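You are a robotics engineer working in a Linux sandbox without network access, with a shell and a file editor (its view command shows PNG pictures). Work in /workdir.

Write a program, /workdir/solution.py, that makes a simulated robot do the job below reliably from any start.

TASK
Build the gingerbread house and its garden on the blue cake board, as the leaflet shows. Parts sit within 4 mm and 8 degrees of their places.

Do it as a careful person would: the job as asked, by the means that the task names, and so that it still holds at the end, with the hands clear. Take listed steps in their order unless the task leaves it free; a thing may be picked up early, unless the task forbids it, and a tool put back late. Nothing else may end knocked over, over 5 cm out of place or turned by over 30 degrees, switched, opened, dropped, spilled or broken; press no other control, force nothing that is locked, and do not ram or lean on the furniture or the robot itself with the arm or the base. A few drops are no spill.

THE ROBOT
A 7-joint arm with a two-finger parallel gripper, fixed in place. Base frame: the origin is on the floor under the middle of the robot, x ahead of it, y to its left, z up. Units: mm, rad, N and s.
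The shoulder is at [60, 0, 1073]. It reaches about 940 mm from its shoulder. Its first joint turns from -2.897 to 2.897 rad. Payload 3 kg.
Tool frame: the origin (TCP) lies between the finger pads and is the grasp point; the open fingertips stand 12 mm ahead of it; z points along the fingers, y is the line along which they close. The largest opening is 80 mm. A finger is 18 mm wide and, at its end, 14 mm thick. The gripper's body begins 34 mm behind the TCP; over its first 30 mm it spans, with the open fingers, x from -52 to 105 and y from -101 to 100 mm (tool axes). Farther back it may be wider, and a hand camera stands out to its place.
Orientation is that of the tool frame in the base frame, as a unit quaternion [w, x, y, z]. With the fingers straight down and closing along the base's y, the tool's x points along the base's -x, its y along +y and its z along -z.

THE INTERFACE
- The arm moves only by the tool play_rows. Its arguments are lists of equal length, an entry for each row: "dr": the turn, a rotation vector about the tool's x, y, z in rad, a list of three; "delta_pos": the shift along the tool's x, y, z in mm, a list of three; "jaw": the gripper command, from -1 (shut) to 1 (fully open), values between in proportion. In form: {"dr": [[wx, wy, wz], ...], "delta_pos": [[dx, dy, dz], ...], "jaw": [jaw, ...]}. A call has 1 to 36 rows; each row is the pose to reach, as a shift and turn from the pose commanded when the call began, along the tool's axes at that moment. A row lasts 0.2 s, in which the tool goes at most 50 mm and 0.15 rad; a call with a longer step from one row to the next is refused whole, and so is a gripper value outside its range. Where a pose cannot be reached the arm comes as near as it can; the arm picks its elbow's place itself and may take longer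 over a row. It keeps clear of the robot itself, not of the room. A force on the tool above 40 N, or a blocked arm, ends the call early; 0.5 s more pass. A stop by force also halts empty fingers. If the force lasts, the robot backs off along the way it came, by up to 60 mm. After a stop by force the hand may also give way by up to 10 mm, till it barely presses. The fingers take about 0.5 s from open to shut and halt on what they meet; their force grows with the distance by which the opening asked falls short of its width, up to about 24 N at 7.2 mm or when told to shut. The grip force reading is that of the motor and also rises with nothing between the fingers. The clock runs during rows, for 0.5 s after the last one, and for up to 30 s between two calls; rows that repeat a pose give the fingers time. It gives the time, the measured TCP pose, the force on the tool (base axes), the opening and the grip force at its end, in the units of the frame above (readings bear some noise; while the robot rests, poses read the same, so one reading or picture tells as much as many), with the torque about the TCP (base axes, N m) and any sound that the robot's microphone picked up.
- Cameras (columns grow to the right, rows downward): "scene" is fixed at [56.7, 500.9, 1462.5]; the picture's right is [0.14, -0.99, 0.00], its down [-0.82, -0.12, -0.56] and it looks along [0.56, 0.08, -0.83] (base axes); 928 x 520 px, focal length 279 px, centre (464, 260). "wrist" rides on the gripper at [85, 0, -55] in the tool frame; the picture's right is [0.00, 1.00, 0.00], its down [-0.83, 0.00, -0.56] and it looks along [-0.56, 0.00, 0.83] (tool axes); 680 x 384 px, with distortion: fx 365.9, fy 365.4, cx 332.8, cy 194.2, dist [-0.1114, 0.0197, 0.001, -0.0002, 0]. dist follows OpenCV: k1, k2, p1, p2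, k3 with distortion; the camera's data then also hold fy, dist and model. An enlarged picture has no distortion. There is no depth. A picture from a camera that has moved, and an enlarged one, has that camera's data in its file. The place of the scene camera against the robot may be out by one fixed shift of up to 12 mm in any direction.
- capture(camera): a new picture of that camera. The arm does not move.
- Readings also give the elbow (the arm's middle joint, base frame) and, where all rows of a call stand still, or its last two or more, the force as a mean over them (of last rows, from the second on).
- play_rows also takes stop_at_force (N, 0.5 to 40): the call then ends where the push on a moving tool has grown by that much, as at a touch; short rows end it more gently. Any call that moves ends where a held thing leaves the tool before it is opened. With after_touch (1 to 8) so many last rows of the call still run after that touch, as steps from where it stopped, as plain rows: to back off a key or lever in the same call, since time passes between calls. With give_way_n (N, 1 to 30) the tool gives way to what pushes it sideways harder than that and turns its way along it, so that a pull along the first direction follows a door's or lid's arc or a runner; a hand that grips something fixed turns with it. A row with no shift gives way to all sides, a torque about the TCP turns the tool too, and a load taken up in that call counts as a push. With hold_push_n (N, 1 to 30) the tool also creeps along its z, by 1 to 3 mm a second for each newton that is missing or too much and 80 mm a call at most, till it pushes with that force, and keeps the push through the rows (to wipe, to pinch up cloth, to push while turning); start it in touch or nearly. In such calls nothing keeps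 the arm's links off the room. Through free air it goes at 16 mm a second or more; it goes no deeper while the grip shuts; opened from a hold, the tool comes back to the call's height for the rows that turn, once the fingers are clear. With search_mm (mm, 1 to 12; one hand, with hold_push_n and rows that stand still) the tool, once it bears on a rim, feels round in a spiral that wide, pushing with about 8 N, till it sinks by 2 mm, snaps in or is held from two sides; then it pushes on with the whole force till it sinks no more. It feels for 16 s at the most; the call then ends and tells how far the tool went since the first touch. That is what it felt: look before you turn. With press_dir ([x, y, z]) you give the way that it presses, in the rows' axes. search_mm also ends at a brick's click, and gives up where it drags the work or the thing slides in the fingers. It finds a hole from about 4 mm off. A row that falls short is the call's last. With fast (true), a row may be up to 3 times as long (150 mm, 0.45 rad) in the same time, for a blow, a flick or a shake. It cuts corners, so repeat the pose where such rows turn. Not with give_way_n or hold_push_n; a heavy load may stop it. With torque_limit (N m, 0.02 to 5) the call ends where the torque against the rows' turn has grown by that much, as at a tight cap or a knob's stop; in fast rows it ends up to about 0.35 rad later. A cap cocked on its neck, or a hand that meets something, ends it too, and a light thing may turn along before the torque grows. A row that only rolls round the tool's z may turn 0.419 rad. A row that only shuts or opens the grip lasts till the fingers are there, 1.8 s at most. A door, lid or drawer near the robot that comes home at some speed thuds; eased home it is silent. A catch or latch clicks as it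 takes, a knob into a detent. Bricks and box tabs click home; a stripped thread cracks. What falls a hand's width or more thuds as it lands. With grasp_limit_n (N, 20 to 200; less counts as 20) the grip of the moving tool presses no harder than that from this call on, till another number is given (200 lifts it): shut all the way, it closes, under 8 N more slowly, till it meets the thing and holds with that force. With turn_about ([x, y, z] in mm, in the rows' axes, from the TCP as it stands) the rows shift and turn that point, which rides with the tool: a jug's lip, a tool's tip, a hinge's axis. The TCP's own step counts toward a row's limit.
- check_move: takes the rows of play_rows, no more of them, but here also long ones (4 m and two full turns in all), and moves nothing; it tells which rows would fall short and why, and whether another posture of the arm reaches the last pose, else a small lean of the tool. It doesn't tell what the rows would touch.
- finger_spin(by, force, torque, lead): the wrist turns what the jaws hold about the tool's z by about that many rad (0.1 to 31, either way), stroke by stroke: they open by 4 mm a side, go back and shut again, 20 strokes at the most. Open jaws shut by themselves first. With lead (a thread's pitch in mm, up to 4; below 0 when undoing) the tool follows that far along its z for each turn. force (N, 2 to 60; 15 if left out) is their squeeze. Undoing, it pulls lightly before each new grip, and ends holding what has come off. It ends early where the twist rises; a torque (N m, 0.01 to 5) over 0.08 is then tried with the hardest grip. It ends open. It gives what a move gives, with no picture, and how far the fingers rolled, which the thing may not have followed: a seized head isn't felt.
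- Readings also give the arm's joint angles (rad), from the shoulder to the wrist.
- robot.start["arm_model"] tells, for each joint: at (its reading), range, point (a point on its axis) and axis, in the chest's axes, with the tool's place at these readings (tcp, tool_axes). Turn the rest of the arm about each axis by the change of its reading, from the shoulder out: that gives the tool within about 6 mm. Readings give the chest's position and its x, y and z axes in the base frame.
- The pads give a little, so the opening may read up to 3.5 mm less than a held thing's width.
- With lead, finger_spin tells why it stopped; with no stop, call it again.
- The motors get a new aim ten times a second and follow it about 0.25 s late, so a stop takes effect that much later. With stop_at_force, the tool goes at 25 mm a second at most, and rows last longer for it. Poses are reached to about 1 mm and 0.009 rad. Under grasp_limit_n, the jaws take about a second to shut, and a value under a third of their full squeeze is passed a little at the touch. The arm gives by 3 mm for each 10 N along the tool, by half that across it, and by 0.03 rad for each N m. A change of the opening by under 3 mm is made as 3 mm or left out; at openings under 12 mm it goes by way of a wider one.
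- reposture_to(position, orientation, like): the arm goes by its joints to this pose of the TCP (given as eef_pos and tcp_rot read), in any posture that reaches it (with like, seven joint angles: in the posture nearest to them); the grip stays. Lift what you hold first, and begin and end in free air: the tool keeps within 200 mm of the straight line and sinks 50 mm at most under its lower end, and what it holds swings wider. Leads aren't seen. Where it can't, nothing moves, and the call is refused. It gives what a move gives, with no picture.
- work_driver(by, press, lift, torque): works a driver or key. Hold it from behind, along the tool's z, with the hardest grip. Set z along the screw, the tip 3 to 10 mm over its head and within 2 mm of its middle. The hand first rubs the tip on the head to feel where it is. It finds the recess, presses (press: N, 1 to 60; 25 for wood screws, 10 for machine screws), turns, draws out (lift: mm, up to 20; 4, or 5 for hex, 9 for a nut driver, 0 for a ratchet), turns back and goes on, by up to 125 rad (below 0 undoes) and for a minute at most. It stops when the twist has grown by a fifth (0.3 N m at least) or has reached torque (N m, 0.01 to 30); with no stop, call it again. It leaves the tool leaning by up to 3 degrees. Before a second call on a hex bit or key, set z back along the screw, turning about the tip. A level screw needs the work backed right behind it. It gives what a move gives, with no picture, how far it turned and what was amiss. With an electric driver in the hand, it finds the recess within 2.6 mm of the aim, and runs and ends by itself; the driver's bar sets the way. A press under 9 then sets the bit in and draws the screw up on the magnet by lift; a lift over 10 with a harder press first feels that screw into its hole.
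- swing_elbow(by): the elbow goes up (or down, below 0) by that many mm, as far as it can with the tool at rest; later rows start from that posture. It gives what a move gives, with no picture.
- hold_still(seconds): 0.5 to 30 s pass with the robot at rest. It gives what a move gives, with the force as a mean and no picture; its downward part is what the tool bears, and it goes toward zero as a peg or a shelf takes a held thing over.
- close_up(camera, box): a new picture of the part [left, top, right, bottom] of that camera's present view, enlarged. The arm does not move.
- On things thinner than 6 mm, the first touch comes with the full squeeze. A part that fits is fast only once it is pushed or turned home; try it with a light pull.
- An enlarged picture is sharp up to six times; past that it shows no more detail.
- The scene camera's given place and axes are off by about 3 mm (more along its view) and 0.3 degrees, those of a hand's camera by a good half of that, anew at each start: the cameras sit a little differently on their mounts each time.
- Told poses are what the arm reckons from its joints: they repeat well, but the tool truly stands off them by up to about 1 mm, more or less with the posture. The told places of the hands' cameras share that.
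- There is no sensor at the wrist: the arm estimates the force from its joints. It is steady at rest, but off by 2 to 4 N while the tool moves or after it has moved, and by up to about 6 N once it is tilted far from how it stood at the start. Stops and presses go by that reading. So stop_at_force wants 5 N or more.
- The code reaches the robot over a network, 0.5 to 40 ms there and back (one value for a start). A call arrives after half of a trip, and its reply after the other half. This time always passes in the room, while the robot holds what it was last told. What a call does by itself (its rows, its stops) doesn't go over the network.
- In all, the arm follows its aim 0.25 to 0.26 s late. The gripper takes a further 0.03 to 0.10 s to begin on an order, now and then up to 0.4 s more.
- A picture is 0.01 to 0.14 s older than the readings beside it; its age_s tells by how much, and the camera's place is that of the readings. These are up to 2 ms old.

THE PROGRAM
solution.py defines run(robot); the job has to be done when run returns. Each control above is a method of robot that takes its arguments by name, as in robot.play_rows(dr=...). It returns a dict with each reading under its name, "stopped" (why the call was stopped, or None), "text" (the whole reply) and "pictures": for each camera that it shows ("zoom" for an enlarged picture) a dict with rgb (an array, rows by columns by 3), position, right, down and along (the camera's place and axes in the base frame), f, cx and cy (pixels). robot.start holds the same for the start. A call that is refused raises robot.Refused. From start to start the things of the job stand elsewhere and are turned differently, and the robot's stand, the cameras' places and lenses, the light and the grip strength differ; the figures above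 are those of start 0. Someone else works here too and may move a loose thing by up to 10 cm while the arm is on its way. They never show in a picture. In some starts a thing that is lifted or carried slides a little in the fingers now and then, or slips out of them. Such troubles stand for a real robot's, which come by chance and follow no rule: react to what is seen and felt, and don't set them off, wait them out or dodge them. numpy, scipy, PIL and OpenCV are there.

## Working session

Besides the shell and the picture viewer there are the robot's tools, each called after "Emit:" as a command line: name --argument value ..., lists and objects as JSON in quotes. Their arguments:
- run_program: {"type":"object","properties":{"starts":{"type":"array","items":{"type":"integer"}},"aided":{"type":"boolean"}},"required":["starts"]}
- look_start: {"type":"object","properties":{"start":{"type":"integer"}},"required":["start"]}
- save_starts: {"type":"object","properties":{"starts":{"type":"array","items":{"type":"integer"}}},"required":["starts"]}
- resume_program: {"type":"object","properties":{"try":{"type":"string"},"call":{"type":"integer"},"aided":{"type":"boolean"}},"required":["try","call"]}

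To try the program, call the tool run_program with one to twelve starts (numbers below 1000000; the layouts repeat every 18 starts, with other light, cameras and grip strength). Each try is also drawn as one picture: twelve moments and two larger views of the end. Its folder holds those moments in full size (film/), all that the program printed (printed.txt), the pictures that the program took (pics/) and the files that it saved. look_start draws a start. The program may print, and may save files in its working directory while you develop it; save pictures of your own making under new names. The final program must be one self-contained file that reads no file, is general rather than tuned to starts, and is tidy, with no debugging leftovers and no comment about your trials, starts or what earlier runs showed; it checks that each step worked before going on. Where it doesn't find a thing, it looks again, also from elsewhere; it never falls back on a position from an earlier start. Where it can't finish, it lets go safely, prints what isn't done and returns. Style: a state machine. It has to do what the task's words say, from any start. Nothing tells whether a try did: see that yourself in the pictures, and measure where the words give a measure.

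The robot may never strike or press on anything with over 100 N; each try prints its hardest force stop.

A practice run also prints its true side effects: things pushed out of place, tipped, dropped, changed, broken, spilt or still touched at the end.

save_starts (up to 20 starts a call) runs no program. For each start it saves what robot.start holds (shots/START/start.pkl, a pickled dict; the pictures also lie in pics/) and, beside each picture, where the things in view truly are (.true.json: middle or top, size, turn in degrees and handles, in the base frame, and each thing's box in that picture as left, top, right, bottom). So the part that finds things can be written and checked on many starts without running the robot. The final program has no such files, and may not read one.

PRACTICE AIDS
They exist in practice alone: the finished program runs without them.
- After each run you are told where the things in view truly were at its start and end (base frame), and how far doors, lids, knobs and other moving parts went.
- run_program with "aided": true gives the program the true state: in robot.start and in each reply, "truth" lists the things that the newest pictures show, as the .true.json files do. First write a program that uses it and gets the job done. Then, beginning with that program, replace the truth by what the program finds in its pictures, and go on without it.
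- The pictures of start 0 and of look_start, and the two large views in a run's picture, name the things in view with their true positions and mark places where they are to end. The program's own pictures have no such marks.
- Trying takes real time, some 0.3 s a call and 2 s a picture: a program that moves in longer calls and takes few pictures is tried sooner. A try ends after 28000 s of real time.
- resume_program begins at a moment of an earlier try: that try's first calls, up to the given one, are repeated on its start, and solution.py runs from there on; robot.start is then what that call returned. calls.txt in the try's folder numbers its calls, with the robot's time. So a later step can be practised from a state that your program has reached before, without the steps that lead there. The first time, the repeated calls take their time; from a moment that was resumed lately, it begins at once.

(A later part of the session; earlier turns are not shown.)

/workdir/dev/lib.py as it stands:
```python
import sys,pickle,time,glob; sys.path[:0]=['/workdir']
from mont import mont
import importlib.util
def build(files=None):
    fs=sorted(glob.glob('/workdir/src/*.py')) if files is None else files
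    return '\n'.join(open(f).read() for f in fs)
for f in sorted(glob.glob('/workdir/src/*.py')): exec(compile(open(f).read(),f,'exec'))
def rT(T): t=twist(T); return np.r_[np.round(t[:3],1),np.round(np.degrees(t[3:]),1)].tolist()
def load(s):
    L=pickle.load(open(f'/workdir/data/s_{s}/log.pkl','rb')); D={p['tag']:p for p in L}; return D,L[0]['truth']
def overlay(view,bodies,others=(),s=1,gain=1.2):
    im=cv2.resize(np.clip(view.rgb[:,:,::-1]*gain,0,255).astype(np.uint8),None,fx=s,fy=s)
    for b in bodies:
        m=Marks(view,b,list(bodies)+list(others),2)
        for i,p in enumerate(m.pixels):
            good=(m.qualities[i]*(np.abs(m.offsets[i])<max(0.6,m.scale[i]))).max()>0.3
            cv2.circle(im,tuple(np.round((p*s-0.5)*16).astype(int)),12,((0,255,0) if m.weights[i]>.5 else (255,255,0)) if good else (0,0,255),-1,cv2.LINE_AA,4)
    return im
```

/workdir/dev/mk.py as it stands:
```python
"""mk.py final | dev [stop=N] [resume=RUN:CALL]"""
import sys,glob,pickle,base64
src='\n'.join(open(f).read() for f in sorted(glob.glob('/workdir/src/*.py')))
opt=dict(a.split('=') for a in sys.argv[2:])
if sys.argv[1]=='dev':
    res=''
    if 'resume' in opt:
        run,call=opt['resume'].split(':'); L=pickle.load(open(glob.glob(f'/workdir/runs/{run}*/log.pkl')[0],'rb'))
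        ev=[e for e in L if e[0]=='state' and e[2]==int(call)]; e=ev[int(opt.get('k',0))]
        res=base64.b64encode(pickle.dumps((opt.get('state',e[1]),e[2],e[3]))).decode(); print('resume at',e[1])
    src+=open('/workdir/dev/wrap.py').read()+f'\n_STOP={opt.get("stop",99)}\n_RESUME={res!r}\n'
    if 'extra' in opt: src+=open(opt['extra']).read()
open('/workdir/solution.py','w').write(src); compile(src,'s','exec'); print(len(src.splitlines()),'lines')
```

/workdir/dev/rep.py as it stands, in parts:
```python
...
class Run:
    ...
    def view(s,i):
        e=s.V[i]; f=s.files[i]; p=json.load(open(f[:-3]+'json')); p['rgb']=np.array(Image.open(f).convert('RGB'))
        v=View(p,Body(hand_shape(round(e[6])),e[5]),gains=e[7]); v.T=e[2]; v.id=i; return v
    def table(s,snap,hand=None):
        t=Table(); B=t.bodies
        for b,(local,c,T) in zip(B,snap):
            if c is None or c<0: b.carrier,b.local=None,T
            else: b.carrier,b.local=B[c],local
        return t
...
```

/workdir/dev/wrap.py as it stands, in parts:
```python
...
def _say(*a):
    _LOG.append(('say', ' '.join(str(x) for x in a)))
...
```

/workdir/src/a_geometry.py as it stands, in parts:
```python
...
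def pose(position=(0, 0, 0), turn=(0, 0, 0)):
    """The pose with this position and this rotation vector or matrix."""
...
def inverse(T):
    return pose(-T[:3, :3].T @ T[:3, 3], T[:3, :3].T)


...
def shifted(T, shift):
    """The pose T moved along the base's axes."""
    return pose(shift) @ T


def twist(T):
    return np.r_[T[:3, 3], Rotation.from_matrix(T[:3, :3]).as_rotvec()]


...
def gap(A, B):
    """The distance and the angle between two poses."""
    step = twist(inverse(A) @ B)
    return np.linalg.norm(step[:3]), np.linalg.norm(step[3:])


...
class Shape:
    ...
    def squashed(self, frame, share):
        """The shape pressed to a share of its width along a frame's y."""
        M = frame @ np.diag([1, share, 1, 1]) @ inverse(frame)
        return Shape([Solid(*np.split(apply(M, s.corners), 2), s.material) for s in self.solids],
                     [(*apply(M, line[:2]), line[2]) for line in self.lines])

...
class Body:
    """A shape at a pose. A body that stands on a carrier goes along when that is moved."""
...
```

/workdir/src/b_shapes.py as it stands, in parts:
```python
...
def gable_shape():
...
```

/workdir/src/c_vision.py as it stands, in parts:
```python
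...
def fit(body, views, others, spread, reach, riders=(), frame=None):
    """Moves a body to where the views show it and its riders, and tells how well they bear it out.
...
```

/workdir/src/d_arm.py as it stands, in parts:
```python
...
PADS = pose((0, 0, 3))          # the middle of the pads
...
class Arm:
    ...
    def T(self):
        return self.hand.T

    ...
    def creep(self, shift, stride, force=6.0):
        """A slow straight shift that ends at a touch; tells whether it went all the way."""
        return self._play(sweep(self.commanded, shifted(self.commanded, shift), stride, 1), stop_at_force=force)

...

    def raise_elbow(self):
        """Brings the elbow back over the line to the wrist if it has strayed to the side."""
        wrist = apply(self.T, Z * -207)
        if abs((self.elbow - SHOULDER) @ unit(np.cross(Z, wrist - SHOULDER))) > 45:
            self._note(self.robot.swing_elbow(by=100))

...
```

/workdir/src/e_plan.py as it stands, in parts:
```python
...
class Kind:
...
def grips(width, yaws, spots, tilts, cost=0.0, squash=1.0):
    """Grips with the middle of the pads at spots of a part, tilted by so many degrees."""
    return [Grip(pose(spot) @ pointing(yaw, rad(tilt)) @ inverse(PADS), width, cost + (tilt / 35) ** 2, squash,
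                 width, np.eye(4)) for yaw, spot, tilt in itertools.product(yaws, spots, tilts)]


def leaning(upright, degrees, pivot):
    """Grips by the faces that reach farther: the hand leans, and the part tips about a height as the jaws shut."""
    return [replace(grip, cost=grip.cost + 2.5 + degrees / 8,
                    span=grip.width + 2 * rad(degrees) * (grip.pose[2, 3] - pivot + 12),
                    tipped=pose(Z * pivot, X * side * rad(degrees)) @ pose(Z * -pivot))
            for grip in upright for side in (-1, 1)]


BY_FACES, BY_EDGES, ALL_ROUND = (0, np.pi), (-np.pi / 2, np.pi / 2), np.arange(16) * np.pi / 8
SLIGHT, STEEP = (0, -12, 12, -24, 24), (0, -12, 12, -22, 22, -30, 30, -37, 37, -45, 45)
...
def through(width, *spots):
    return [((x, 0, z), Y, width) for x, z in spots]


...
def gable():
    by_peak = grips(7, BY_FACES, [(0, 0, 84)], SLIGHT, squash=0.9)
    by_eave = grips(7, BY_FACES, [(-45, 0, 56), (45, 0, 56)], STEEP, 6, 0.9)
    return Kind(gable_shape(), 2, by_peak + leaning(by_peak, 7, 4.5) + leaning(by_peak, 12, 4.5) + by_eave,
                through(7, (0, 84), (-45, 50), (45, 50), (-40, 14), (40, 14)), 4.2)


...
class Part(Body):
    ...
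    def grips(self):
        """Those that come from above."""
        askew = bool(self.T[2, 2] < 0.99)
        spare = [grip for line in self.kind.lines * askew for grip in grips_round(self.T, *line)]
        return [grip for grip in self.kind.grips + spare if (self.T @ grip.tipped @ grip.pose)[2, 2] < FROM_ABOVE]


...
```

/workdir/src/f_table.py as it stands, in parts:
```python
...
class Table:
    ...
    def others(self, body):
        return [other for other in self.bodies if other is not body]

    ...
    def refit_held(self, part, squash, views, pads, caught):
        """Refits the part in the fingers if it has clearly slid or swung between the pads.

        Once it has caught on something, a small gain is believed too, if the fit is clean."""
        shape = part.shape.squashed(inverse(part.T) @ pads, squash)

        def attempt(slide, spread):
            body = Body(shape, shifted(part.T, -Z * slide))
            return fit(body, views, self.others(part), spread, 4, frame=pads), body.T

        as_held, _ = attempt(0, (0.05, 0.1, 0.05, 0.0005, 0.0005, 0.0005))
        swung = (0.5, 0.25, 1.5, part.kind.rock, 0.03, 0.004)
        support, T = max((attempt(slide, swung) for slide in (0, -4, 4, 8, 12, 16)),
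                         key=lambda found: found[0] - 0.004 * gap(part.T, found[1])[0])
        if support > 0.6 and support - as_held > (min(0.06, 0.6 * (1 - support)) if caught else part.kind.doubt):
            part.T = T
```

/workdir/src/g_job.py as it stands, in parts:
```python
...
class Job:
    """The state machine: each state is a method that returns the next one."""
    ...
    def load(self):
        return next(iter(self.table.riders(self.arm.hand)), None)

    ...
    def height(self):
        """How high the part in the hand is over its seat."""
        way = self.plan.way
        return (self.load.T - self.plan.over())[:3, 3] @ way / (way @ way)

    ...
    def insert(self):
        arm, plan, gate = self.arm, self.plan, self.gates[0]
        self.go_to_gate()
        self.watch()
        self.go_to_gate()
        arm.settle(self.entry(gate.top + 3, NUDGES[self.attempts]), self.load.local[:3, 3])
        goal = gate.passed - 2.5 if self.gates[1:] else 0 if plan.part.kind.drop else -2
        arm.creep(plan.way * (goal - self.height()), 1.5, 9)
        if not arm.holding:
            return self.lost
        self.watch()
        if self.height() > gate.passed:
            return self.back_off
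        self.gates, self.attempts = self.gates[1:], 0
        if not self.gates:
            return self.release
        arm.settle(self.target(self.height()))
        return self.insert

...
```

```bash
cd /workdir; grep -h "  held " runs/04[2-7]_*/trace.txt | sed -E 's/  held (.*) \[[0-9, ]*\] as ([0-9.]+) best ([0-9.]+).*/\1|\3/' | awk -F'|' '{n[$1]++; if($2<0.6) b[$1]++; if ($2<0.75) c[$1]++} END{for(k in n) print k, n[k], b[k]+0, c[k]+0}'
cat > dev/z5.py <<'E'
from rep import *
import re
def rT(T): t=twist(T); return '[%.1f %.1f %.1f|%.1f %.1f %.1f]'%(*t[:3],*np.degrees(t[3:]))
for d in sorted(glob.glob('/workdir/runs/04[2-7]_*')):
    hits=[(m[1],eval(m[2]),float(m[3]),float(m[4])) for l in open(d+'/trace.txt') if (m:=re.match(r'  held (.*) (\[[0-9, ]*\]) as ([0-9.]+) best ([0-9.]+)',l)) and float(m[4])<0.6]
    if not hits: continue
    r=Run(d)
    for name,ids,a,best in hits[:6]:
        V=[r.view(i) for i in ids]; i=ids[0]; t=r.table(r.V[i][9])
        bi=[k for k,s in enumerate(r.V[i][9]) if s[1]==-1][0]; p=t.bodies[bi]; H=V[0].hand.T; pads=H@PADS
        tr=min(r.V[i][10],key=lambda x:np.linalg.norm(x['centre']-p.centre))
        out=[]
        for sl in (0,8,16,24):
            b=Body(p.shape,shifted(p.T,-Z*sl)); s=fit(b,V,t.others(p),(1,0.25,2,0.04,0.05,0.01),7,frame=pads); out.append((s-0.004*gap(p.T,b.T)[0],s,b))
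        _,s,b=max(out,key=lambda x:x[0])
        print(d[-12:],ids[0],name,best,'w%.1f'%r.V[i][6],'err0',np.round(p.centre-tr['centre']),tr['tilt'],'-> %.2f'%s,np.round(b.centre-tr['centre']),'%.0f'%np.degrees(np.arccos(b.T[2,2])),flush=True)
E
timeout 550 ./py z5.py | cut -c1-150 | head -70
```

```text
pale tree 668 0 0
yellow gumdrop 174 112 171
gable 359 4 4
fence 272 0 2
chimney 141 0 0
dark tree 285 0 35
orange gumdrop 186 161 178
purple gumdrop 165 107 164
candy stick 603 59 401
wall 483 1 3
roof 303 23 33
door 141 94 96
042_start201 195 door 0.0 w29.4 err0 [-0.  0.  2.] 0 -> 0.00 [-0.  0.  2.] 1
042_start201 201 door 0.0 w29.4 err0 [-0.  0.  1.] 0 -> 0.00 [-0.  0.  1.] 0
042_start201 547 purple gumdrop 0.46 w17.4 err0 [-25. -25. -10.] 0 -> 0.46 [-25. -24. -15.] 3
042_start201 580 orange gumdrop 0.53 w17.2 err0 [-56.  10.  22.] 0 -> 0.55 [-56.  11.  22.] 1
042_start201 583 orange gumdrop 0.54 w17.2 err0 [-56.   9.  -0.] 0 -> 0.56 [-56.  10.  -0.] 1
042_start201 590 orange gumdrop 0.51 w17.2 err0 [-56.  10. -10.] 0 -> 0.36 [-55.  11. -15.] 0
042_start202 203 door 0.0 w29.3 err0 [-0.  0.  2.] 0 -> 0.00 [-0.  0.  2.] 0
042_start202 206 door 0.0 w29.3 err0 [-0.  0.  0.] 1 -> 0.00 [-0.  0.  0.] 0
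042_start202 519 orange gumdrop 0.48 w17.5 err0 [-54.  10.  22.] 0 -> 0.54 [-53.  11.  22.] 1
042_start202 522 orange gumdrop 0.5 w17.5 err0 [-54.  10.  -1.] 0 -> 0.54 [-53.  11.  -1.] 1
042_start202 526 orange gumdrop 0.31 w17.4 err0 [-55.  10. -10.] 0 -> 0.28 [-55.  10. -17.] 2
042_start202 557 yellow gumdrop 0.51 w17.5 err0 [ 12. -54.  20.] 0 -> 0.56 [ 12. -53.  21.] 1
042_start208 225 door 0.0 w29.2 err0 [-0.  0.  1.] 0 -> 0.00 [-0.  0.  1.] 0
042_start208 229 door 0.0 w29.2 err0 [-0.  1.  0.] 0 -> 0.00 [-0.  1.  0.] 0
042_start208 261 roof 0.4 w27.8 err0 [ 1. -2.  2.] 35 -> 0.66 [ 2.  2. -2.] 41
042_start208 264 roof 0.41 w27.8 err0 [ 1. -1.  2.] 35 -> 0.66 [ 2.  2. -2.] 41
042_start208 605 purple gumdrop 0.45 w17.3 err0 [ 22. -26.  -0.] 0 -> 0.45 [ 21. -25.  -1.] 1
042_start208 609 purple gumdrop 0.36 w17.3 err0 [ 23. -27.  -9.] 0 -> 0.28 [ 22. -26. -18.] 1
042_start212 223 door 0.0 w29.0 err0 [-1. -0. -0.] 0 -> 0.00 [-1. -0. -0.] 0
042_start212 228 door 0.0 w29.0 err0 [-0. -0. -0.] 0 -> 0.00 [-0. -0. -0.] 0
042_start212 554 purple gumdrop 0.47 w17.2 err0 [ 27. -22.   0.] 0 -> 0.43 [ 27. -21.  -0.] 1
042_start212 559 purple gumdrop 0.29 w17.2 err0 [ 27. -23. -11.] 0 -> 0.25 [ 27. -23. -12.] 0
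042_start212 593 orange gumdrop 0.5 w17.2 err0 [ -5. -55.  21.] 0 -> 0.48 [ -6. -54.  20.] 2
042_start212 596 orange gumdrop 0.45 w17.2 err0 [ -5. -55.  -0.] 0 -> 0.43 [ -6. -55.  -1.] 3
042_start213 201 door 0.0 w29.4 err0 [-0.  0.  0.] 0 -> 0.00 [-0.  0.  0.] 0
042_start213 205 door 0.0 w29.4 err0 [ 1. -0.  0.] 0 -> 0.00 [ 1. -0.  0.] 0
042_start213 527 purple gumdrop 0.54 w17.5 err0 [-24. -25.  -0.] 0 -> 0.54 [-23. -24.  -1.] 4
042_start213 531 purple gumdrop 0.42 w17.5 err0 [-24. -26. -10.] 0 -> 0.42 [-23. -26. -20.] 3
042_start213 563 orange gumdrop 0.59 w17.5 err0 [-55.   9.  22.] 0 -> 0.55 [-53.  11.  22.] 3
042_start213 566 orange gumdrop 0.59 w17.5 err0 [-54.  10.   0.] 0 -> 0.58 [-53.  10.   0.] 3
042_start214 211 door 0.0 w29.1 err0 [0. 0. 0.] 0 -> 0.00 [0. 0. 0.] 0
042_start214 215 door 0.0 w29.4 err0 [ 0. -0.  1.] 0 -> 0.00 [ 0. -0.  1.] 0
042_start214 584 purple gumdrop 0.45 w17.1 err0 [-26. -25.  -9.] 0 -> 0.31 [-26. -25. -17.] 0
042_start214 616 orange gumdrop 0.58 w17.4 err0 [-54.  13.  21.] 0 -> 0.56 [-54.  14.  21.] 3
042_start214 623 orange gumdrop 0.37 w17.4 err0 [-54.  12. -10.] 0 -> 0.39 [-54.  12. -12.] 0
042_start214 655 yellow gumdrop 0.59 w17.4 err0 [ 10. -55.  22.] 0 -> 0.61 [ 11. -55.  22.] 1
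042_start215 204 door 0.0 w28.7 err0 [-0.  1.  2.] 5 -> 0.00 [-0.  1.  2.] 4
042_start215 211 door 0.0 w28.7 err0 [-1. -0.  1.] 0 -> 0.00 [-1. -0.  1.] 0
042_start215 535 purple gumdrop 0.57 w17.1 err0 [-22. -27.   0.] 0 -> 0.53 [-22. -26.  -0.] 2
042_start215 539 purple gumdrop 0.39 w17.1 err0 [-24. -27. -11.] 0 -> 0.42 [-23. -28. -24.] 2
042_start215 569 orange gumdrop 0.56 w17.1 err0 [-55.   7.  22.] 0 -> 0.54 [-54.   7.  22.] 1
042_start215 572 orange gumdrop 0.56 w17.1 err0 [-54.   7.   1.] 0 -> 0.55 [-54.   7.   1.] 0
042_start216 191 door 0.0 w28.9 err0 [ 0. -1.  2.] 5 -> 0.00 [ 0. -1.  2.] 4
042_start216 198 door 0.0 w28.9 err0 [ 1. -1.  1.] 0 -> 0.00 [ 1. -1.  1.] 0
042_start216 512 orange gumdrop 0.54 w17.5 err0 [-53.  16.  23.] 0 -> 0.59 [-53.  17.  23.] 0
042_start216 515 orange gumdrop 0.57 w17.5 err0 [-53.  16.   1.] 0 -> 0.62 [-53.  17.   1.] 1
042_start216 520 orange gumdrop 0.35 w17.5 err0 [-53.  15.  -9.] 0 -> 0.32 [-53.  15. -18.] 0
042_start216 558 purple gumdrop 0.58 w17.1 err0 [-27. -24.  -0.] 0 -> 0.53 [-26. -23.  -1.] 3
042_start217 202 door 0.0 w29.4 err0 [0. 1. 2.] 0 -> 0.00 [0. 1. 2.] 1
042_start217 206 door 0.0 w29.4 err0 [0. 0. 2.] 0 -> 0.00 [0. 0. 2.] 0
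042_start217 574 purple gumdrop 0.58 w17.5 err0 [-23. -26.   1.] 0 -> 0.58 [-22. -25.  -0.] 3
042_start217 581 purple gumdrop 0.44 w17.5 err0 [-24. -27.  -9.] 0 -> 0.29 [-24. -26. -16.] 1
042_start217 614 orange gumdrop 0.51 w17.5 err0 [-56.   8.  21.] 0 -> 0.54 [-55.   9.  20.] 3
042_start217 617 orange gumdrop 0.5 w17.5 err0 [-55.   8.   2.] 0 -> 0.56 [-55.   9.   1.] 4
042_start218 373 door 0.0 w29.2 err0 [ 0. -0.  2.] 1 -> 0.00 [ 0. -0.  2.] 1
042_start218 377 door 0.0 w29.2 err0 [-0. -1.  1.] 0 -> 0.00 [-0. -1.  1.] 0
042_start218 713 yellow gumdrop 0.54 w17.3 err0 [  3. -55. -10.] 0 -> 0.45 [  3. -54. -10.] 2
042_start218 752 purple gumdrop 0.5 w17.3 err0 [-29. -22. -10.] 0 -> 0.40 [-29. -21. -10.] 2
042_start218 792 orange gumdrop 0.48 w17.3 err0 [-53.  18. -10.] 0 -> 0.50 [-53.  18. -10.] 1
042_start218 939 candy stick 0.56 w11.9 err0 [ 1. -0.  1.] 0 -> 0.65 [-0. -1.  0.] 1
042_start219 199 door 0.0 w29.3 err0 [0. 0. 3.] 0 -> 0.00 [0. 0. 3.] 1
042_start219 203 door 0.0 w29.3 err0 [1. 1. 2.] 0 -> 0.00 [1. 1. 2.] 0
042_start219 529 purple gumdrop 0.53 w17.4 err0 [-24. -24.   0.] 0 -> 0.52 [-23. -23.  -0.] 3
042_start219 533 purple gumdrop 0.4 w17.4 err0 [-25. -25.  -9.] 0 -> 0.28 [-25. -25. -17.] 1
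042_start219 565 orange gumdrop 0.49 w17.5 err0 [-54.  11.  21.] 0 -> 0.54 [-53.  12.  21.] 0
042_start219 568 orange gumdrop 0.47 w17.5 err0 [-53.  11.   1.] 0 -> 0.55 [-53.  12.   0.] 0
042_start220 203 door 0.0 w29.0 err0 [0. 0. 1.] 0 -> 0.00 [0. 0. 1.] 0
042_start220 209 door 0.0 w29.0 err0 [-0.  0.  0.] 1 -> 0.00 [-0.  0.  0.] 0
042_start220 558 orange gumdrop 0.51 w17.0 err0 [-54.  11.  22.] 0 -> 0.53 [-53.  11.  22.] 2
042_start220 561 orange gumdrop 0.54 w17.0 err0 [-55.  10.   1.] 0 -> 0.55 [-54.  11.   1.] 1Traceback (most recent call last):
  File "/workdir/dev/z5.py", line 16, in <module>
    print(d[-12:],ids[0],name,best,'w%.1f'%r.V[i][6],'err0',np.round(p.centre-tr['centre']),tr['tilt'],'-> %.2f'%s,np.round(b.centre-tr['centre']),'%.0f'%np.degrees(np.arccos(b.T[2,2])),flush=True)
    ~~~~~^^^^^^^^^^^^^^^^^^^^^^^^^^^^^^^^^^^^^^^^^^^^^^^^^^^^^^^^^^^^^^^^^^^^^^^^^^^^^^^^^^^^^^^^^^^^^^^^^^^^^^^^^^^^^^^^^^^^^^^^^^^^^^^^^^^^^^^^^^^^^^^^^^^^^^^^^^^^^^^^^^^^^^^^^^^^^^^^^^^^^^^^^^^^
BrokenPipeError: [Errno 32] Broken pipe
Exception ignored on flushing sys.stdout:
BrokenPipeError: [Errno 32] Broken pipe
```

```bash
cd /workdir; cp -r src src_bak13; cat > /tmp/p1.py <<'E'
import sys; sys.path.insert(0,'/workdir/dev'); from sub import sub
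sub('e_plan',"""    by_peak = grips(7, BY_FACES, [(0, 0, 84)], SLIGHT, squash=0.9)
    by_eave = grips(7, BY_FACES, [(-45, 0, 56), (45, 0, 56)], STEEP, 6, 0.9)
    return Kind(gable_shape(), 2, by_peak + leaning(by_peak, 7, 4.5) + leaning(by_peak, 12, 4.5) + by_eave,
                through(7, (0, 84), (-45, 50), (45, 50), (-40, 14), (40, 14)), 4.2)
""","""    def by_faces(spots, tilts, cost):
        return grips(7, BY_FACES, spots, tilts, cost, 0.9)

    by_peak = by_faces([(0, 0, 76)], SLIGHT, 0) + by_faces([(0, 0, 84)], SLIGHT, 2)
    by_eave = by_faces([(-45, 0, 56), (45, 0, 56)], STEEP, 8)
    return Kind(gable_shape(), 2, by_peak + leaning(by_peak, 7, 4.5) + leaning(by_peak, 12, 4.5) + by_eave,
                through(7, (0, 84), (-45, 50), (45, 50), (-40, 14), (40, 14)), 4.2)
""")
sub('f_table',"""        Once it has caught on something, a small gain is believed too, if the fit is clean.\"\"\"
        shape = part.shape.squashed(inverse(part.T) @ pads, squash)

        def attempt(slide, spread):
            body = Body(shape, shifted(part.T, -Z * slide))
            return fit(body, views, self.others(part), spread, 4, frame=pads), body.T

        as_held, _ = attempt(0, (0.05, 0.1, 0.05, 0.0005, 0.0005, 0.0005))
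        swung = (0.5, 0.25, 1.5, part.kind.rock, 0.03, 0.004)
        support, T = max((attempt(slide, swung) for slide in (0, -4, 4, 8, 12, 16)),
                         key=lambda found: found[0] - 0.004 * gap(part.T, found[1])[0])
        if support > 0.6 and support - as_held > (min(0.06, 0.6 * (1 - support)) if caught else part.kind.doubt):
            part.T = T
""","""        Once it has caught on something, a small gain is believed too, if the fit is clean.\"\"\"
        shape = part.shape.squashed(inverse(part.T) @ pads, squash)

        def best(slides, spread, reach):
            bodies = [Body(shape, shifted(part.T, -Z * slide)) for slide in slides]
            found = [(fit(body, views, self.others(part), spread, reach, frame=pads), body.T) for body in bodies]
            return max(found, key=lambda pair: pair[0] - 0.004 * gap(part.T, pair[1])[0])

        as_held, _ = best([0], (0.05, 0.1, 0.05, 0.0005, 0.0005, 0.0005), 4)
        support, T = best((0, -4, 4, 8, 12, 16), (0.5, 0.25, 1.5, part.kind.rock, 0.03, 0.004), 4)
        if support <= 0.6:      # it may have slid so far that it dangles
            support, T = best((0, 8, 16, 24), (1, 0.25, 2, 0.04, 0.05, 0.01), 7)
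            part.T = T if support > 0.8 else part.T
        elif support - as_held > (min(0.06, 0.6 * (1 - support)) if caught else part.kind.doubt):
            part.T = T
""")
sub('d_arm',"""    def raise_elbow(self):
""","""    def feed(self, shift):
        \"\"\"Moves a pinched thing on by short steps; tells whether it went without wedging between the pads.\"\"\"
        steps, limit = int(np.linalg.norm(shift) / 1.5) + 1, self.width + 0.45
        for _ in range(steps):
            self.creep(shift / steps, 2, 9)
            if self.width > limit:
                return False
        return True

    def raise_elbow(self):
""")
sub('g_job',"""        arm.creep(plan.way * (goal - self.height()), 1.5, 9)
        if not arm.holding:
""","""        way_in = plan.way * (goal - self.height())
        if not plan.part.kind.brittle:
            arm.creep(way_in, 1.5, 9)
        elif not arm.feed(way_in):
            return self.release     # one end hangs on the chamfer, and slides in once it is let go
        if not arm.holding:
""")
E
python3 /tmp/p1.py; python3 dev/mk.py dev; cat dev/dry.py
```

```text
2312 lines
"""dry.py first last starts... : offline plans for steps first..last"""
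from rep import *
SRC={**{s:'025_start%d'%s for s in (0,4,6,8,9,10,14,15)},**{s:'024_start%d'%s for s in (1,2,3,5,7)},**{s:'027_start%d'%s for s in (11,12,13,16,17)}}
def first_table(s):
    f=f'/workdir/data/snap_{s}.pkl'
    if not os.path.exists(f):
        L=pickle.load(open(f'/workdir/runs/{SRC[s]}/log.pkl','rb')); S=[e for e in L if e[0]=='state' and e[1] in('choose','_exp')]
        pickle.dump(S[0][3]['snap'],open(f,'wb'))
    return Run.table(None,pickle.load(open(f,'rb')))
def descr(p):
    pk,pl=p.pick(),p.place()
    return '%s t%.0f/%.0f z%.0f s%.0f/%.0f b%.1f/%.1f o%.0f/%.0f%s'%(p.part.name[:3],np.degrees(np.arccos(min(1,-pk[2,2]))),np.degrees(np.arccos(min(1,-pl[2,2]))),apply(p.grip.pose@PADS,[0,0,0])[2],max(posture(pk)[0],posture(p.pick(HOVER))[0]),posture(pl)[0],posture(pk)[1],posture(pl)[1],p.pick_opening-p.grip.width,p.place_opening-p.grip.width,(' L%.0f'%np.degrees(twist(p.grip.tipped)[3]) if p.grip.span>p.grip.width else '')+' w%g'%p.grip.width)
def ok(p): return strain(p.pick(HOVER))<np.inf and strain(p.place(HOVER))<np.inf
class J(Job):
    def __init__(s,t): s.table=t
    def first_workable(s,c): return next((p for p in itertools.islice(c,60) if ok(p)),None)
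if __name__=='__main__':
  a,b=int(sys.argv[1]),int(sys.argv[2])
  for s in map(int,sys.argv[3:] or range(18)):
    t=first_table(s); steps=leaflet_steps(t.board); out=[]; t0=time.time(); used=[]; j=J(t)
    for k,step in enumerate(steps[:b+1]):
        n=0
        while any(not x.part for x in step) and n<8:
            n+=1; seats=[x for x in step if not x.part]; parts=[p for p in t.parts if p not in used and p.name in [x.name for x in seats]]
            if k<a:
                seat=seats[0]; p=next(p for p in parts if p.name==seat.name); p.put(seat.T,t.board); seat.part=p; used.append(p); continue
            q=next(filter(None,map(j.first_workable,j.ways(parts,seats))),None)
            if not q: out.append('NONE '+seats[0].name); break
            q.part.put(q.seated,None if q.seat.base is TABLE else q.seat.base)
            if q.seat in seats: q.seat.part=q.part; used.append(q.part)
            else: out.append('PARK '+descr(q)+' at r%.0f'%radius(q.part.centre))
    print(s,'; '.join(out),'%.0fs'%(time.time()-t0),flush=True)
```

```bash
cd /workdir; sed "s/if q.seat in seats: q.seat.part=q.part; used.append(q.part)/if q.seat in seats: q.seat.part=q.part; used.append(q.part); out.append(descr(q))/" dev/dry.py > dev/dry2.py; timeout 550 ./py dry2.py 0 0
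```

```text
0 gab t0/0 z76 s434/434 b0.5/0.5 o14/14 w7; gab t0/0 z76 s515/515 b0.6/0.6 o14/14 w7 0s
1 gab t0/0 z76 s576/575 b0.7/0.7 o14/14 w7; gab t12/12 z76 s665/665 b1.0/1.0 o14/14 w7 0s
2 gab t0/0 z76 s475/475 b0.5/0.5 o14/14 w7; gab t0/0 z76 s559/559 b0.7/0.7 o14/14 w7 0s
3 gab t0/0 z76 s454/454 b0.5/0.5 o14/14 w7; gab t0/0 z76 s537/537 b0.6/0.6 o14/14 w7 0s
4 gab t0/0 z76 s498/498 b0.6/0.6 o14/14 w7; gab t12/12 z76 s415/415 b0.5/0.5 o14/14 w7 0s
5 gab t0/0 z76 s472/472 b0.5/0.5 o14/14 w7; gab t0/0 z76 s554/554 b0.7/0.7 o14/14 w7 0s
6 gab t24/24 z76 s538/538 b0.7/0.7 o14/14 w7; gab t27/24 z76 s571/622 b0.6/0.9 o50/14 L12 w7 0s
7 gab t0/0 z76 s458/457 b0.5/0.5 o14/14 w7; gab t0/0 z76 s541/541 b0.7/0.7 o14/14 w7 0s
8 gab t0/0 z76 s466/465 b0.5/0.5 o14/14 w7; gab t0/0 z76 s382/381 b0.4/0.4 o14/14 w7 0s
9 gab t0/0 z76 s467/467 b0.5/0.5 o14/14 w7; gab t0/0 z76 s549/549 b0.7/0.7 o14/14 w7 0s
10 gab t12/12 z76 s550/550 b0.4/0.4 o14/14 w7; gab t17/12 z76 s548/546 b0.5/0.4 o50/14 L12 w7 0s
11 gab t0/0 z76 s537/537 b0.6/0.6 o14/14 w7; gab t24/24 z76 s637/637 b1.0/1.0 o14/14 w7 0s
12 gab t0/0 z76 s509/508 b0.6/0.6 o14/14 w7; gab t24/24 z76 s583/583 b0.8/0.8 o14/14 w7 0s
13 gab t0/0 z76 s454/454 b0.5/0.5 o14/14 w7; gab t0/0 z76 s537/537 b0.6/0.6 o14/14 w7 0s
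14 gab t0/0 z76 s517/516 b0.6/0.6 o14/14 w7; gab t24/24 z76 s612/610 b1.2/1.2 o14/14 w7 0s
15 gab t24/24 z76 s548/548 b0.8/0.8 o14/14 w7; gab t27/24 z76 s581/632 b0.6/0.9 o50/14 L12 w7 0s
16 gab t0/0 z76 s547/547 b0.7/0.7 o14/14 w7; gab t24/24 z76 s633/633 b0.9/0.9 o14/14 w7 0s
17 gab t0/0 z76 s537/537 b0.6/0.6 o14/14 w7; gab t24/24 z76 s635/635 b1.0/1.0 o14/14 w7 0s
```

```bash
cd /workdir; cat > dev/ex17.py <<'E'

_steps0=leaflet_steps
def leaflet_steps(board):
    s=_steps0(board); return [s[0],s[8]]
_entry0=Job.entry
def _entry(self,height,nudge):
    T=_entry0(self,height,nudge)
    if self.load.name=='fence':
        k=sum(bool(s.part) for s in self.steps[1]); off=(1.8,-2.4)[k]
        _say('  OFFSET',off); T=T@pose(Y*off)
    return T
Job.entry=_entry
E
python3 dev/mk.py dev extra=dev/ex17.py
```

```text
2324 lines
```

Emit:
run_program --starts '[245,258,262,267,212,239]' --aided true

```text
start 245: the program ran to its end; ended at 1092 s after 565 calls; force stops 0; side effects: house fence1 broken; picture: runs/048_start245/film.png
truly, at the start (base frame, mm): cake board middle [540.0, 401.0, 754.0], turned -42.0 degrees; gingerbread gable middle [380.0, 658.0, 802.0], turned -40.0 degrees; gingerbread wall middle [288.0, 667.0, 779.0], turned -40.0 degrees; gingerbread roof middle [801.0, 299.0, 757.0], turned -47.0 degrees; dark tree biscuit middle [201.0, 601.0, 785.0], turned -40.0 degrees; pale tree biscuit middle [236.0, 642.0, 789.0], turned -40.0 degrees; fence wafer middle [167.0, 560.0, 767.0], turned -40.0 degrees; candy stick middle [330.0, 493.0, 778.0], turned -40.0 degrees; gingerbread gable middle [384.0, 725.0, 802.0], turned -40.0 degrees; gingerbread wall middle [374.0, 595.0, 779.0], turned -40.0 degrees; gingerbread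 roof middle [877.0, 219.0, 757.0], turned -47.0 degrees; dark tree biscuit middle [270.0, 543.0, 785.0], turned -40.0 degrees; pale tree biscuit middle [304.0, 584.0, 789.0], turned -40.0 degrees; fence wafer middle [236.0, 502.0, 767.0], turned -40.0 degrees; candy stick middle [364.0, 533.0, 778.0], turned -40.0 degrees; chocolate door middle [296.0, 452.0, 773.0], turned -40.0 degrees
truly, at the end (base frame, mm): cake board middle [540.0, 401.0, 754.0], turned -42.0 degrees; gingerbread gable middle [539.0, 400.0, 806.0], turned -42.0 degrees; gingerbread wall middle [288.0, 667.0, 779.0], turned -40.0 degrees; gingerbread roof middle [801.0, 299.0, 757.0], turned -47.0 degrees; dark tree biscuit middle [201.0, 601.0, 785.0], turned -40.0 degrees; pale tree biscuit middle [236.0, 642.0, 789.0], turned -40.0 degrees; fence wafer middle [537.0, 281.0, 771.0], turned 138.0 degrees; candy stick middle [330.0, 493.0, 778.0], turned -40.0 degrees; gingerbread gable middle [595.0, 462.0, 806.0], turned -42.0 degrees; gingerbread wall middle [374.0, 594.0, 779.0], turned -40.0 degrees; gingerbread roof middle [877.0, 219.0, 757.0], turned -47.0 degrees; dark tree biscuit middle [270.0, 543.0, 785.0], turned -40.0 degrees; pale tree biscuit middle [304.0, 584.0, 789.0], turned -40.0 degrees; fence wafer middle [-16122.0, 4597.0, -59983.0], turned -41.0 degrees; candy stick middle [364.0, 533.0, 778.0], turned -40.0 degrees; chocolate door middle [296.0, 452.0, 773.0], turned -40.0 degrees
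Not done: fence
real 2035 s, sim 1092 s, calls 565

start 258: the program ran to its end; ended at 1137 s after 582 calls; force stops 0; side effects: house fence1 broken; picture: runs/048_start258/film.png
truly, at the start (base frame, mm): cake board middle [476.0, 472.0, 754.0], turned -47.0 degrees; gingerbread gable middle [331.0, 740.0, 802.0], turned -42.0 degrees; gingerbread wall middle [239.0, 751.0, 779.0], turned -42.0 degrees; gingerbread roof middle [708.0, 345.0, 757.0], turned -42.0 degrees; dark tree biscuit middle [151.0, 687.0, 785.0], turned -42.0 degrees; pale tree biscuit middle [186.0, 727.0, 789.0], turned -42.0 degrees; fence wafer middle [115.0, 648.0, 767.0], turned -42.0 degrees; candy stick middle [276.0, 576.0, 778.0], turned -42.0 degrees; gingerbread gable middle [336.0, 806.0, 802.0], turned -42.0 degrees; gingerbread wall middle [323.0, 676.0, 779.0], turned -42.0 degrees; gingerbread roof middle [789.0, 270.0, 757.0], turned -42.0 degrees; dark tree biscuit middle [218.0, 628.0, 785.0], turned -42.0 degrees; pale tree biscuit middle [253.0, 667.0, 789.0], turned -42.0 degrees; fence wafer middle [183.0, 588.0, 767.0], turned -42.0 degrees; candy stick middle [311.0, 615.0, 778.0], turned -42.0 degrees; chocolate door middle [241.0, 536.0, 773.0], turned -42.0 degrees
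truly, at the end (base frame, mm): cake board middle [476.0, 472.0, 754.0], turned -48.0 degrees; gingerbread gable middle [475.0, 471.0, 806.0], turned -47.0 degrees; gingerbread wall middle [239.0, 751.0, 779.0], turned -42.0 degrees; gingerbread roof middle [708.0, 345.0, 757.0], turned -42.0 degrees; dark tree biscuit middle [151.0, 688.0, 785.0], turned -42.0 degrees; pale tree biscuit middle [186.0, 727.0, 789.0], turned -42.0 degrees; fence wafer middle [355.0, 468.0, 771.0], turned -48.0 degrees; candy stick middle [276.0, 576.0, 778.0], turned -42.0 degrees; gingerbread gable middle [537.0, 528.0, 806.0], turned -48.0 degrees; gingerbread wall middle [323.0, 676.0, 779.0], turned -42.0 degrees; gingerbread roof middle [789.0, 270.0, 757.0], turned -42.0 degrees; dark tree biscuit middle [218.0, 628.0, 785.0], turned -42.0 degrees; pale tree biscuit middle [253.0, 667.0, 789.0], turned -42.0 degrees; fence wafer middle [-16192.0, 4667.0, -59983.0], turned 132.0 degrees; candy stick middle [312.0, 616.0, 778.0], turned -42.0 degrees; chocolate door middle [241.0, 536.0, 773.0], turned -42.0 degrees
Not done: fence
real 2102 s, sim 1137 s, calls 582

start 262: the program ran to its end; ended at 940 s after 554 calls; force stops 0; side effects: house fence1 broken; picture: runs/048_start262/film.png
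truly, at the start (base frame, mm): cake board middle [568.0, 442.0, 754.0], turned 42.0 degrees; gingerbread gable middle [435.0, 695.0, 802.0], turned -53.0 degrees; gingerbread wall middle [347.0, 723.0, 779.0], turned -53.0 degrees; gingerbread roof middle [819.0, 305.0, 757.0], turned -46.0 degrees; dark tree biscuit middle [248.0, 679.0, 785.0], turned -53.0 degrees; pale tree biscuit middle [290.0, 711.0, 789.0], turned -53.0 degrees; fence wafer middle [205.0, 647.0, 767.0], turned -53.0 degrees; candy stick middle [349.0, 545.0, 778.0], turned -53.0 degrees; gingerbread gable middle [453.0, 758.0, 802.0], turned -53.0 degrees; gingerbread wall middle [414.0, 634.0, 779.0], turned -53.0 degrees; gingerbread roof middle [895.0, 226.0, 757.0], turned -46.0 degrees; dark tree biscuit middle [302.0, 607.0, 785.0], turned -53.0 degrees; pale tree biscuit middle [344.0, 639.0, 789.0], turned -53.0 degrees; fence wafer middle [259.0, 575.0, 767.0], turned -53.0 degrees; candy stick middle [391.0, 577.0, 778.0], turned -53.0 degrees; chocolate door middle [306.0, 513.0, 773.0], turned -53.0 degrees
truly, at the end (base frame, mm): cake board middle [568.0, 442.0, 754.0], turned 42.0 degrees; gingerbread gable middle [514.0, 502.0, 806.0], turned -138.0 degrees; gingerbread wall middle [347.0, 723.0, 779.0], turned -53.0 degrees; gingerbread roof middle [819.0, 305.0, 757.0], turned -46.0 degrees; dark tree biscuit middle [248.0, 679.0, 785.0], turned -53.0 degrees; pale tree biscuit middle [290.0, 711.0, 789.0], turned -53.0 degrees; fence wafer middle [571.0, 321.0, 773.0], turned -138.0 degrees; candy stick middle [348.0, 545.0, 778.0], turned -53.0 degrees; gingerbread gable middle [569.0, 441.0, 806.0], turned -138.0 degrees; gingerbread wall middle [414.0, 634.0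, 779.0], turned -53.0 degrees; gingerbread roof middle [895.0, 226.0, 757.0], turned -46.0 degrees; dark tree biscuit middle [302.0, 607.0, 785.0], turned -53.0 degrees; pale tree biscuit middle [344.0, 639.0, 789.0], turned -53.0 degrees; fence wafer middle [-16087.0, 4633.0, -59983.0], turned -139.0 degrees; candy stick middle [391.0, 576.0, 778.0], turned -53.0 degrees; chocolate door middle [306.0, 513.0, 773.0], turned -53.0 degrees
Not done: fence
real 1704 s, sim 940 s, calls 554

start 267: the program ran to its end; ended at 856 s after 449 calls; force stops 0; side effects: house fence0 broken; picture: runs/048_start267/film.png
truly, at the start (base frame, mm): cake board middle [440.0, 515.0, 754.0], turned -43.0 degrees; gingerbread gable middle [295.0, 756.0, 802.0], turned -47.0 degrees; gingerbread wall middle [205.0, 775.0, 779.0], turned -47.0 degrees; gingerbread roof middle [691.0, 378.0, 757.0], turned -43.0 degrees; dark tree biscuit middle [111.0, 719.0, 785.0], turned -47.0 degrees; pale tree biscuit middle [150.0, 756.0, 789.0], turned -47.0 degrees; fence wafer middle [73.0, 683.0, 767.0], turned -47.0 degrees; candy stick middle [227.0, 597.0, 778.0], turned -47.0 degrees; gingerbread gable middle [306.0, 821.0, 802.0], turned -47.0 degrees; gingerbread wall middle [282.0, 693.0, 779.0], turned -47.0 degrees; gingerbread roof middle [771.0, 303.0, 757.0], turned -43.0 degrees; dark tree biscuit middle [173.0, 654.0, 785.0], turned -47.0 degrees; pale tree biscuit middle [211.0, 690.0, 789.0], turned -47.0 degrees; fence wafer middle [135.0, 617.0, 767.0], turned -47.0 degrees; candy stick middle [265.0, 634.0, 778.0], turned -47.0 degrees; chocolate door middle [188.0, 561.0, 773.0], turned -47.0 degrees
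truly, at the end (base frame, mm): cake board middle [440.0, 515.0, 754.0], turned -43.0 degrees; gingerbread gable middle [439.0, 514.0, 806.0], turned -43.0 degrees; gingerbread wall middle [205.0, 775.0, 779.0], turned -47.0 degrees; gingerbread roof middle [691.0, 378.0, 757.0], turned -43.0 degrees; dark tree biscuit middle [111.0, 720.0, 785.0], turned -47.0 degrees; pale tree biscuit middle [150.0, 756.0, 789.0], turned -47.0 degrees; fence wafer middle [-11986.0, 461.0, -59983.0], turned -43.0 degrees; candy stick middle [226.0, 597.0, 778.0], turned -47.0 degrees; gingerbread gable middle [497.0, 575.0, 806.0], turned -43.0 degrees; gingerbread wall middle [281.0, 693.0, 779.0], turned -47.0 degrees; gingerbread roof middle [771.0, 303.0, 757.0], turned -43.0 degrees; dark tree biscuit middle [173.0, 654.0, 785.0], turned -47.0 degrees; pale tree biscuit middle [211.0, 690.0, 789.0], turned -47.0 degrees; fence wafer middle [321.0, 502.0, 771.0], turned 137.0 degrees; candy stick middle [265.0, 634.0, 778.0], turned -47.0 degrees; chocolate door middle [188.0, 561.0, 773.0], turned -47.0 degrees
Not done: fence
real 1576 s, sim 856 s, calls 449

start 212: the program ran to its end; ended at 647 s after 348 calls; force stops 0; side effects: house fence0 broken; picture: runs/048_start212/film.png
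truly, at the start (base frame, mm): cake board middle [455.0, 456.0, 754.0], turned 52.0 degrees; gingerbread gable middle [287.0, 687.0, 802.0], turned -46.0 degrees; gingerbread wall middle [196.0, 704.0, 779.0], turned -46.0 degrees; gingerbread roof middle [677.0, 316.0, 757.0], turned -45.0 degrees; dark tree biscuit middle [103.0, 647.0, 785.0], turned -46.0 degrees; pale tree biscuit middle [141.0, 684.0, 789.0], turned -46.0 degrees; fence wafer middle [65.0, 610.0, 767.0], turned -46.0 degrees; candy stick middle [221.0, 527.0, 778.0], turned -46.0 degrees; gingerbread gable middle [296.0, 752.0, 802.0], turned -46.0 degrees; gingerbread wall middle [274.0, 624.0, 779.0], turned -46.0 degrees; gingerbread roof middle [754.0, 237.0, 757.0], turned -45.0 degrees; dark tree biscuit middle [166.0, 583.0, 785.0], turned -46.0 degrees; pale tree biscuit middle [204.0, 620.0, 789.0], turned -46.0 degrees; fence wafer middle [128.0, 545.0, 767.0], turned -46.0 degrees; candy stick middle [259.0, 564.0, 778.0], turned -46.0 degrees; chocolate door middle [183.0, 490.0, 773.0], turned -46.0 degrees
truly, at the end (base frame, mm): cake board middle [455.0, 456.0, 754.0], turned 52.0 degrees; gingerbread gable middle [456.0, 455.0, 806.0], turned -128.0 degrees; gingerbread wall middle [196.0, 704.0, 779.0], turned -46.0 degrees; gingerbread roof middle [677.0, 316.0, 757.0], turned -45.0 degrees; dark tree biscuit middle [103.0, 647.0, 785.0], turned -46.0 degrees; pale tree biscuit middle [141.0, 684.0, 789.0], turned -46.0 degrees; fence wafer middle [-11985.0, 390.0, -59983.0], turned -128.0 degrees; candy stick middle [221.0, 527.0, 778.0], turned -46.0 degrees; gingerbread gable middle [390.0, 506.0, 806.0], turned 52.0 degrees; gingerbread wall middle [274.0, 624.0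, 779.0], turned -46.0 degrees; gingerbread roof middle [754.0, 237.0, 757.0], turned -45.0 degrees; dark tree biscuit middle [166.0, 583.0, 785.0], turned -46.0 degrees; pale tree biscuit middle [204.0, 620.0, 789.0], turned -46.0 degrees; fence wafer middle [479.0, 337.0, 771.0], turned -128.0 degrees; candy stick middle [259.0, 564.0, 778.0], turned -46.0 degrees; chocolate door middle [183.0, 490.0, 773.0], turned -46.0 degrees
Not done: fence
real 1187 s, sim 646 s, calls 348

start 239: the program ran to its end; ended at 672 s after 422 calls; force stops 0; side effects: none; picture: runs/048_start239/film.png
truly, at the start (base frame, mm): cake board middle [506.0, 340.0, 754.0], turned -39.0 degrees; gingerbread gable middle [330.0, 578.0, 802.0], turned -45.0 degrees; gingerbread wall middle [239.0, 594.0, 779.0], turned -45.0 degrees; gingerbread roof middle [710.0, 194.0, 757.0], turned -48.0 degrees; dark tree biscuit middle [147.0, 536.0, 785.0], turned -45.0 degrees; pale tree biscuit middle [185.0, 573.0, 789.0], turned -45.0 degrees; fence wafer middle [110.0, 499.0, 767.0], turned -45.0 degrees; candy stick middle [266.0, 417.0, 778.0], turned -45.0 degrees; gingerbread gable middle [339.0, 643.0, 802.0], turned -45.0 degrees; gingerbread wall middle [318.0, 515.0, 779.0], turned -45.0 degrees; gingerbread roof middle [783.0, 112.0, 757.0], turned -48.0 degrees; dark tree biscuit middle [211.0, 472.0, 785.0], turned -45.0 degrees; pale tree biscuit middle [248.0, 510.0, 789.0], turned -45.0 degrees; fence wafer middle [173.0, 435.0, 767.0], turned -45.0 degrees; candy stick middle [303.0, 455.0, 778.0], turned -45.0 degrees; chocolate door middle [228.0, 380.0, 773.0], turned -45.0 degrees
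truly, at the end (base frame, mm): cake board middle [506.0, 340.0, 754.0], turned -39.0 degrees; gingerbread gable middle [505.0, 339.0, 806.0], turned -39.0 degrees; gingerbread wall middle [239.0, 594.0, 779.0], turned -45.0 degrees; gingerbread roof middle [710.0, 194.0, 757.0], turned -48.0 degrees; dark tree biscuit middle [147.0, 536.0, 785.0], turned -45.0 degrees; pale tree biscuit middle [185.0, 573.0, 789.0], turned -45.0 degrees; fence wafer middle [387.0, 319.0, 771.0], turned 140.0 degrees; candy stick middle [266.0, 417.0, 778.0], turned -45.0 degrees; gingerbread gable middle [558.0, 403.0, 806.0], turned -39.0 degrees; gingerbread wall middle [318.0, 515.0, 779.0], turned -45.0 degrees; gingerbread roof middle [783.0, 112.0, 757.0], turned -48.0 degrees; dark tree biscuit middle [211.0, 472.0, 785.0], turned -45.0 degrees; pale tree biscuit middle [248.0, 510.0, 789.0], turned -45.0 degrees; fence wafer middle [508.0, 219.0, 771.0], turned 141.0 degrees; candy stick middle [303.0, 455.0, 778.0], turned -45.0 degrees; chocolate door middle [228.0, 380.0, 773.0], turned -45.0 degrees
The house and its garden are built.
real 1292 s, sim 672 s, calls 422
```

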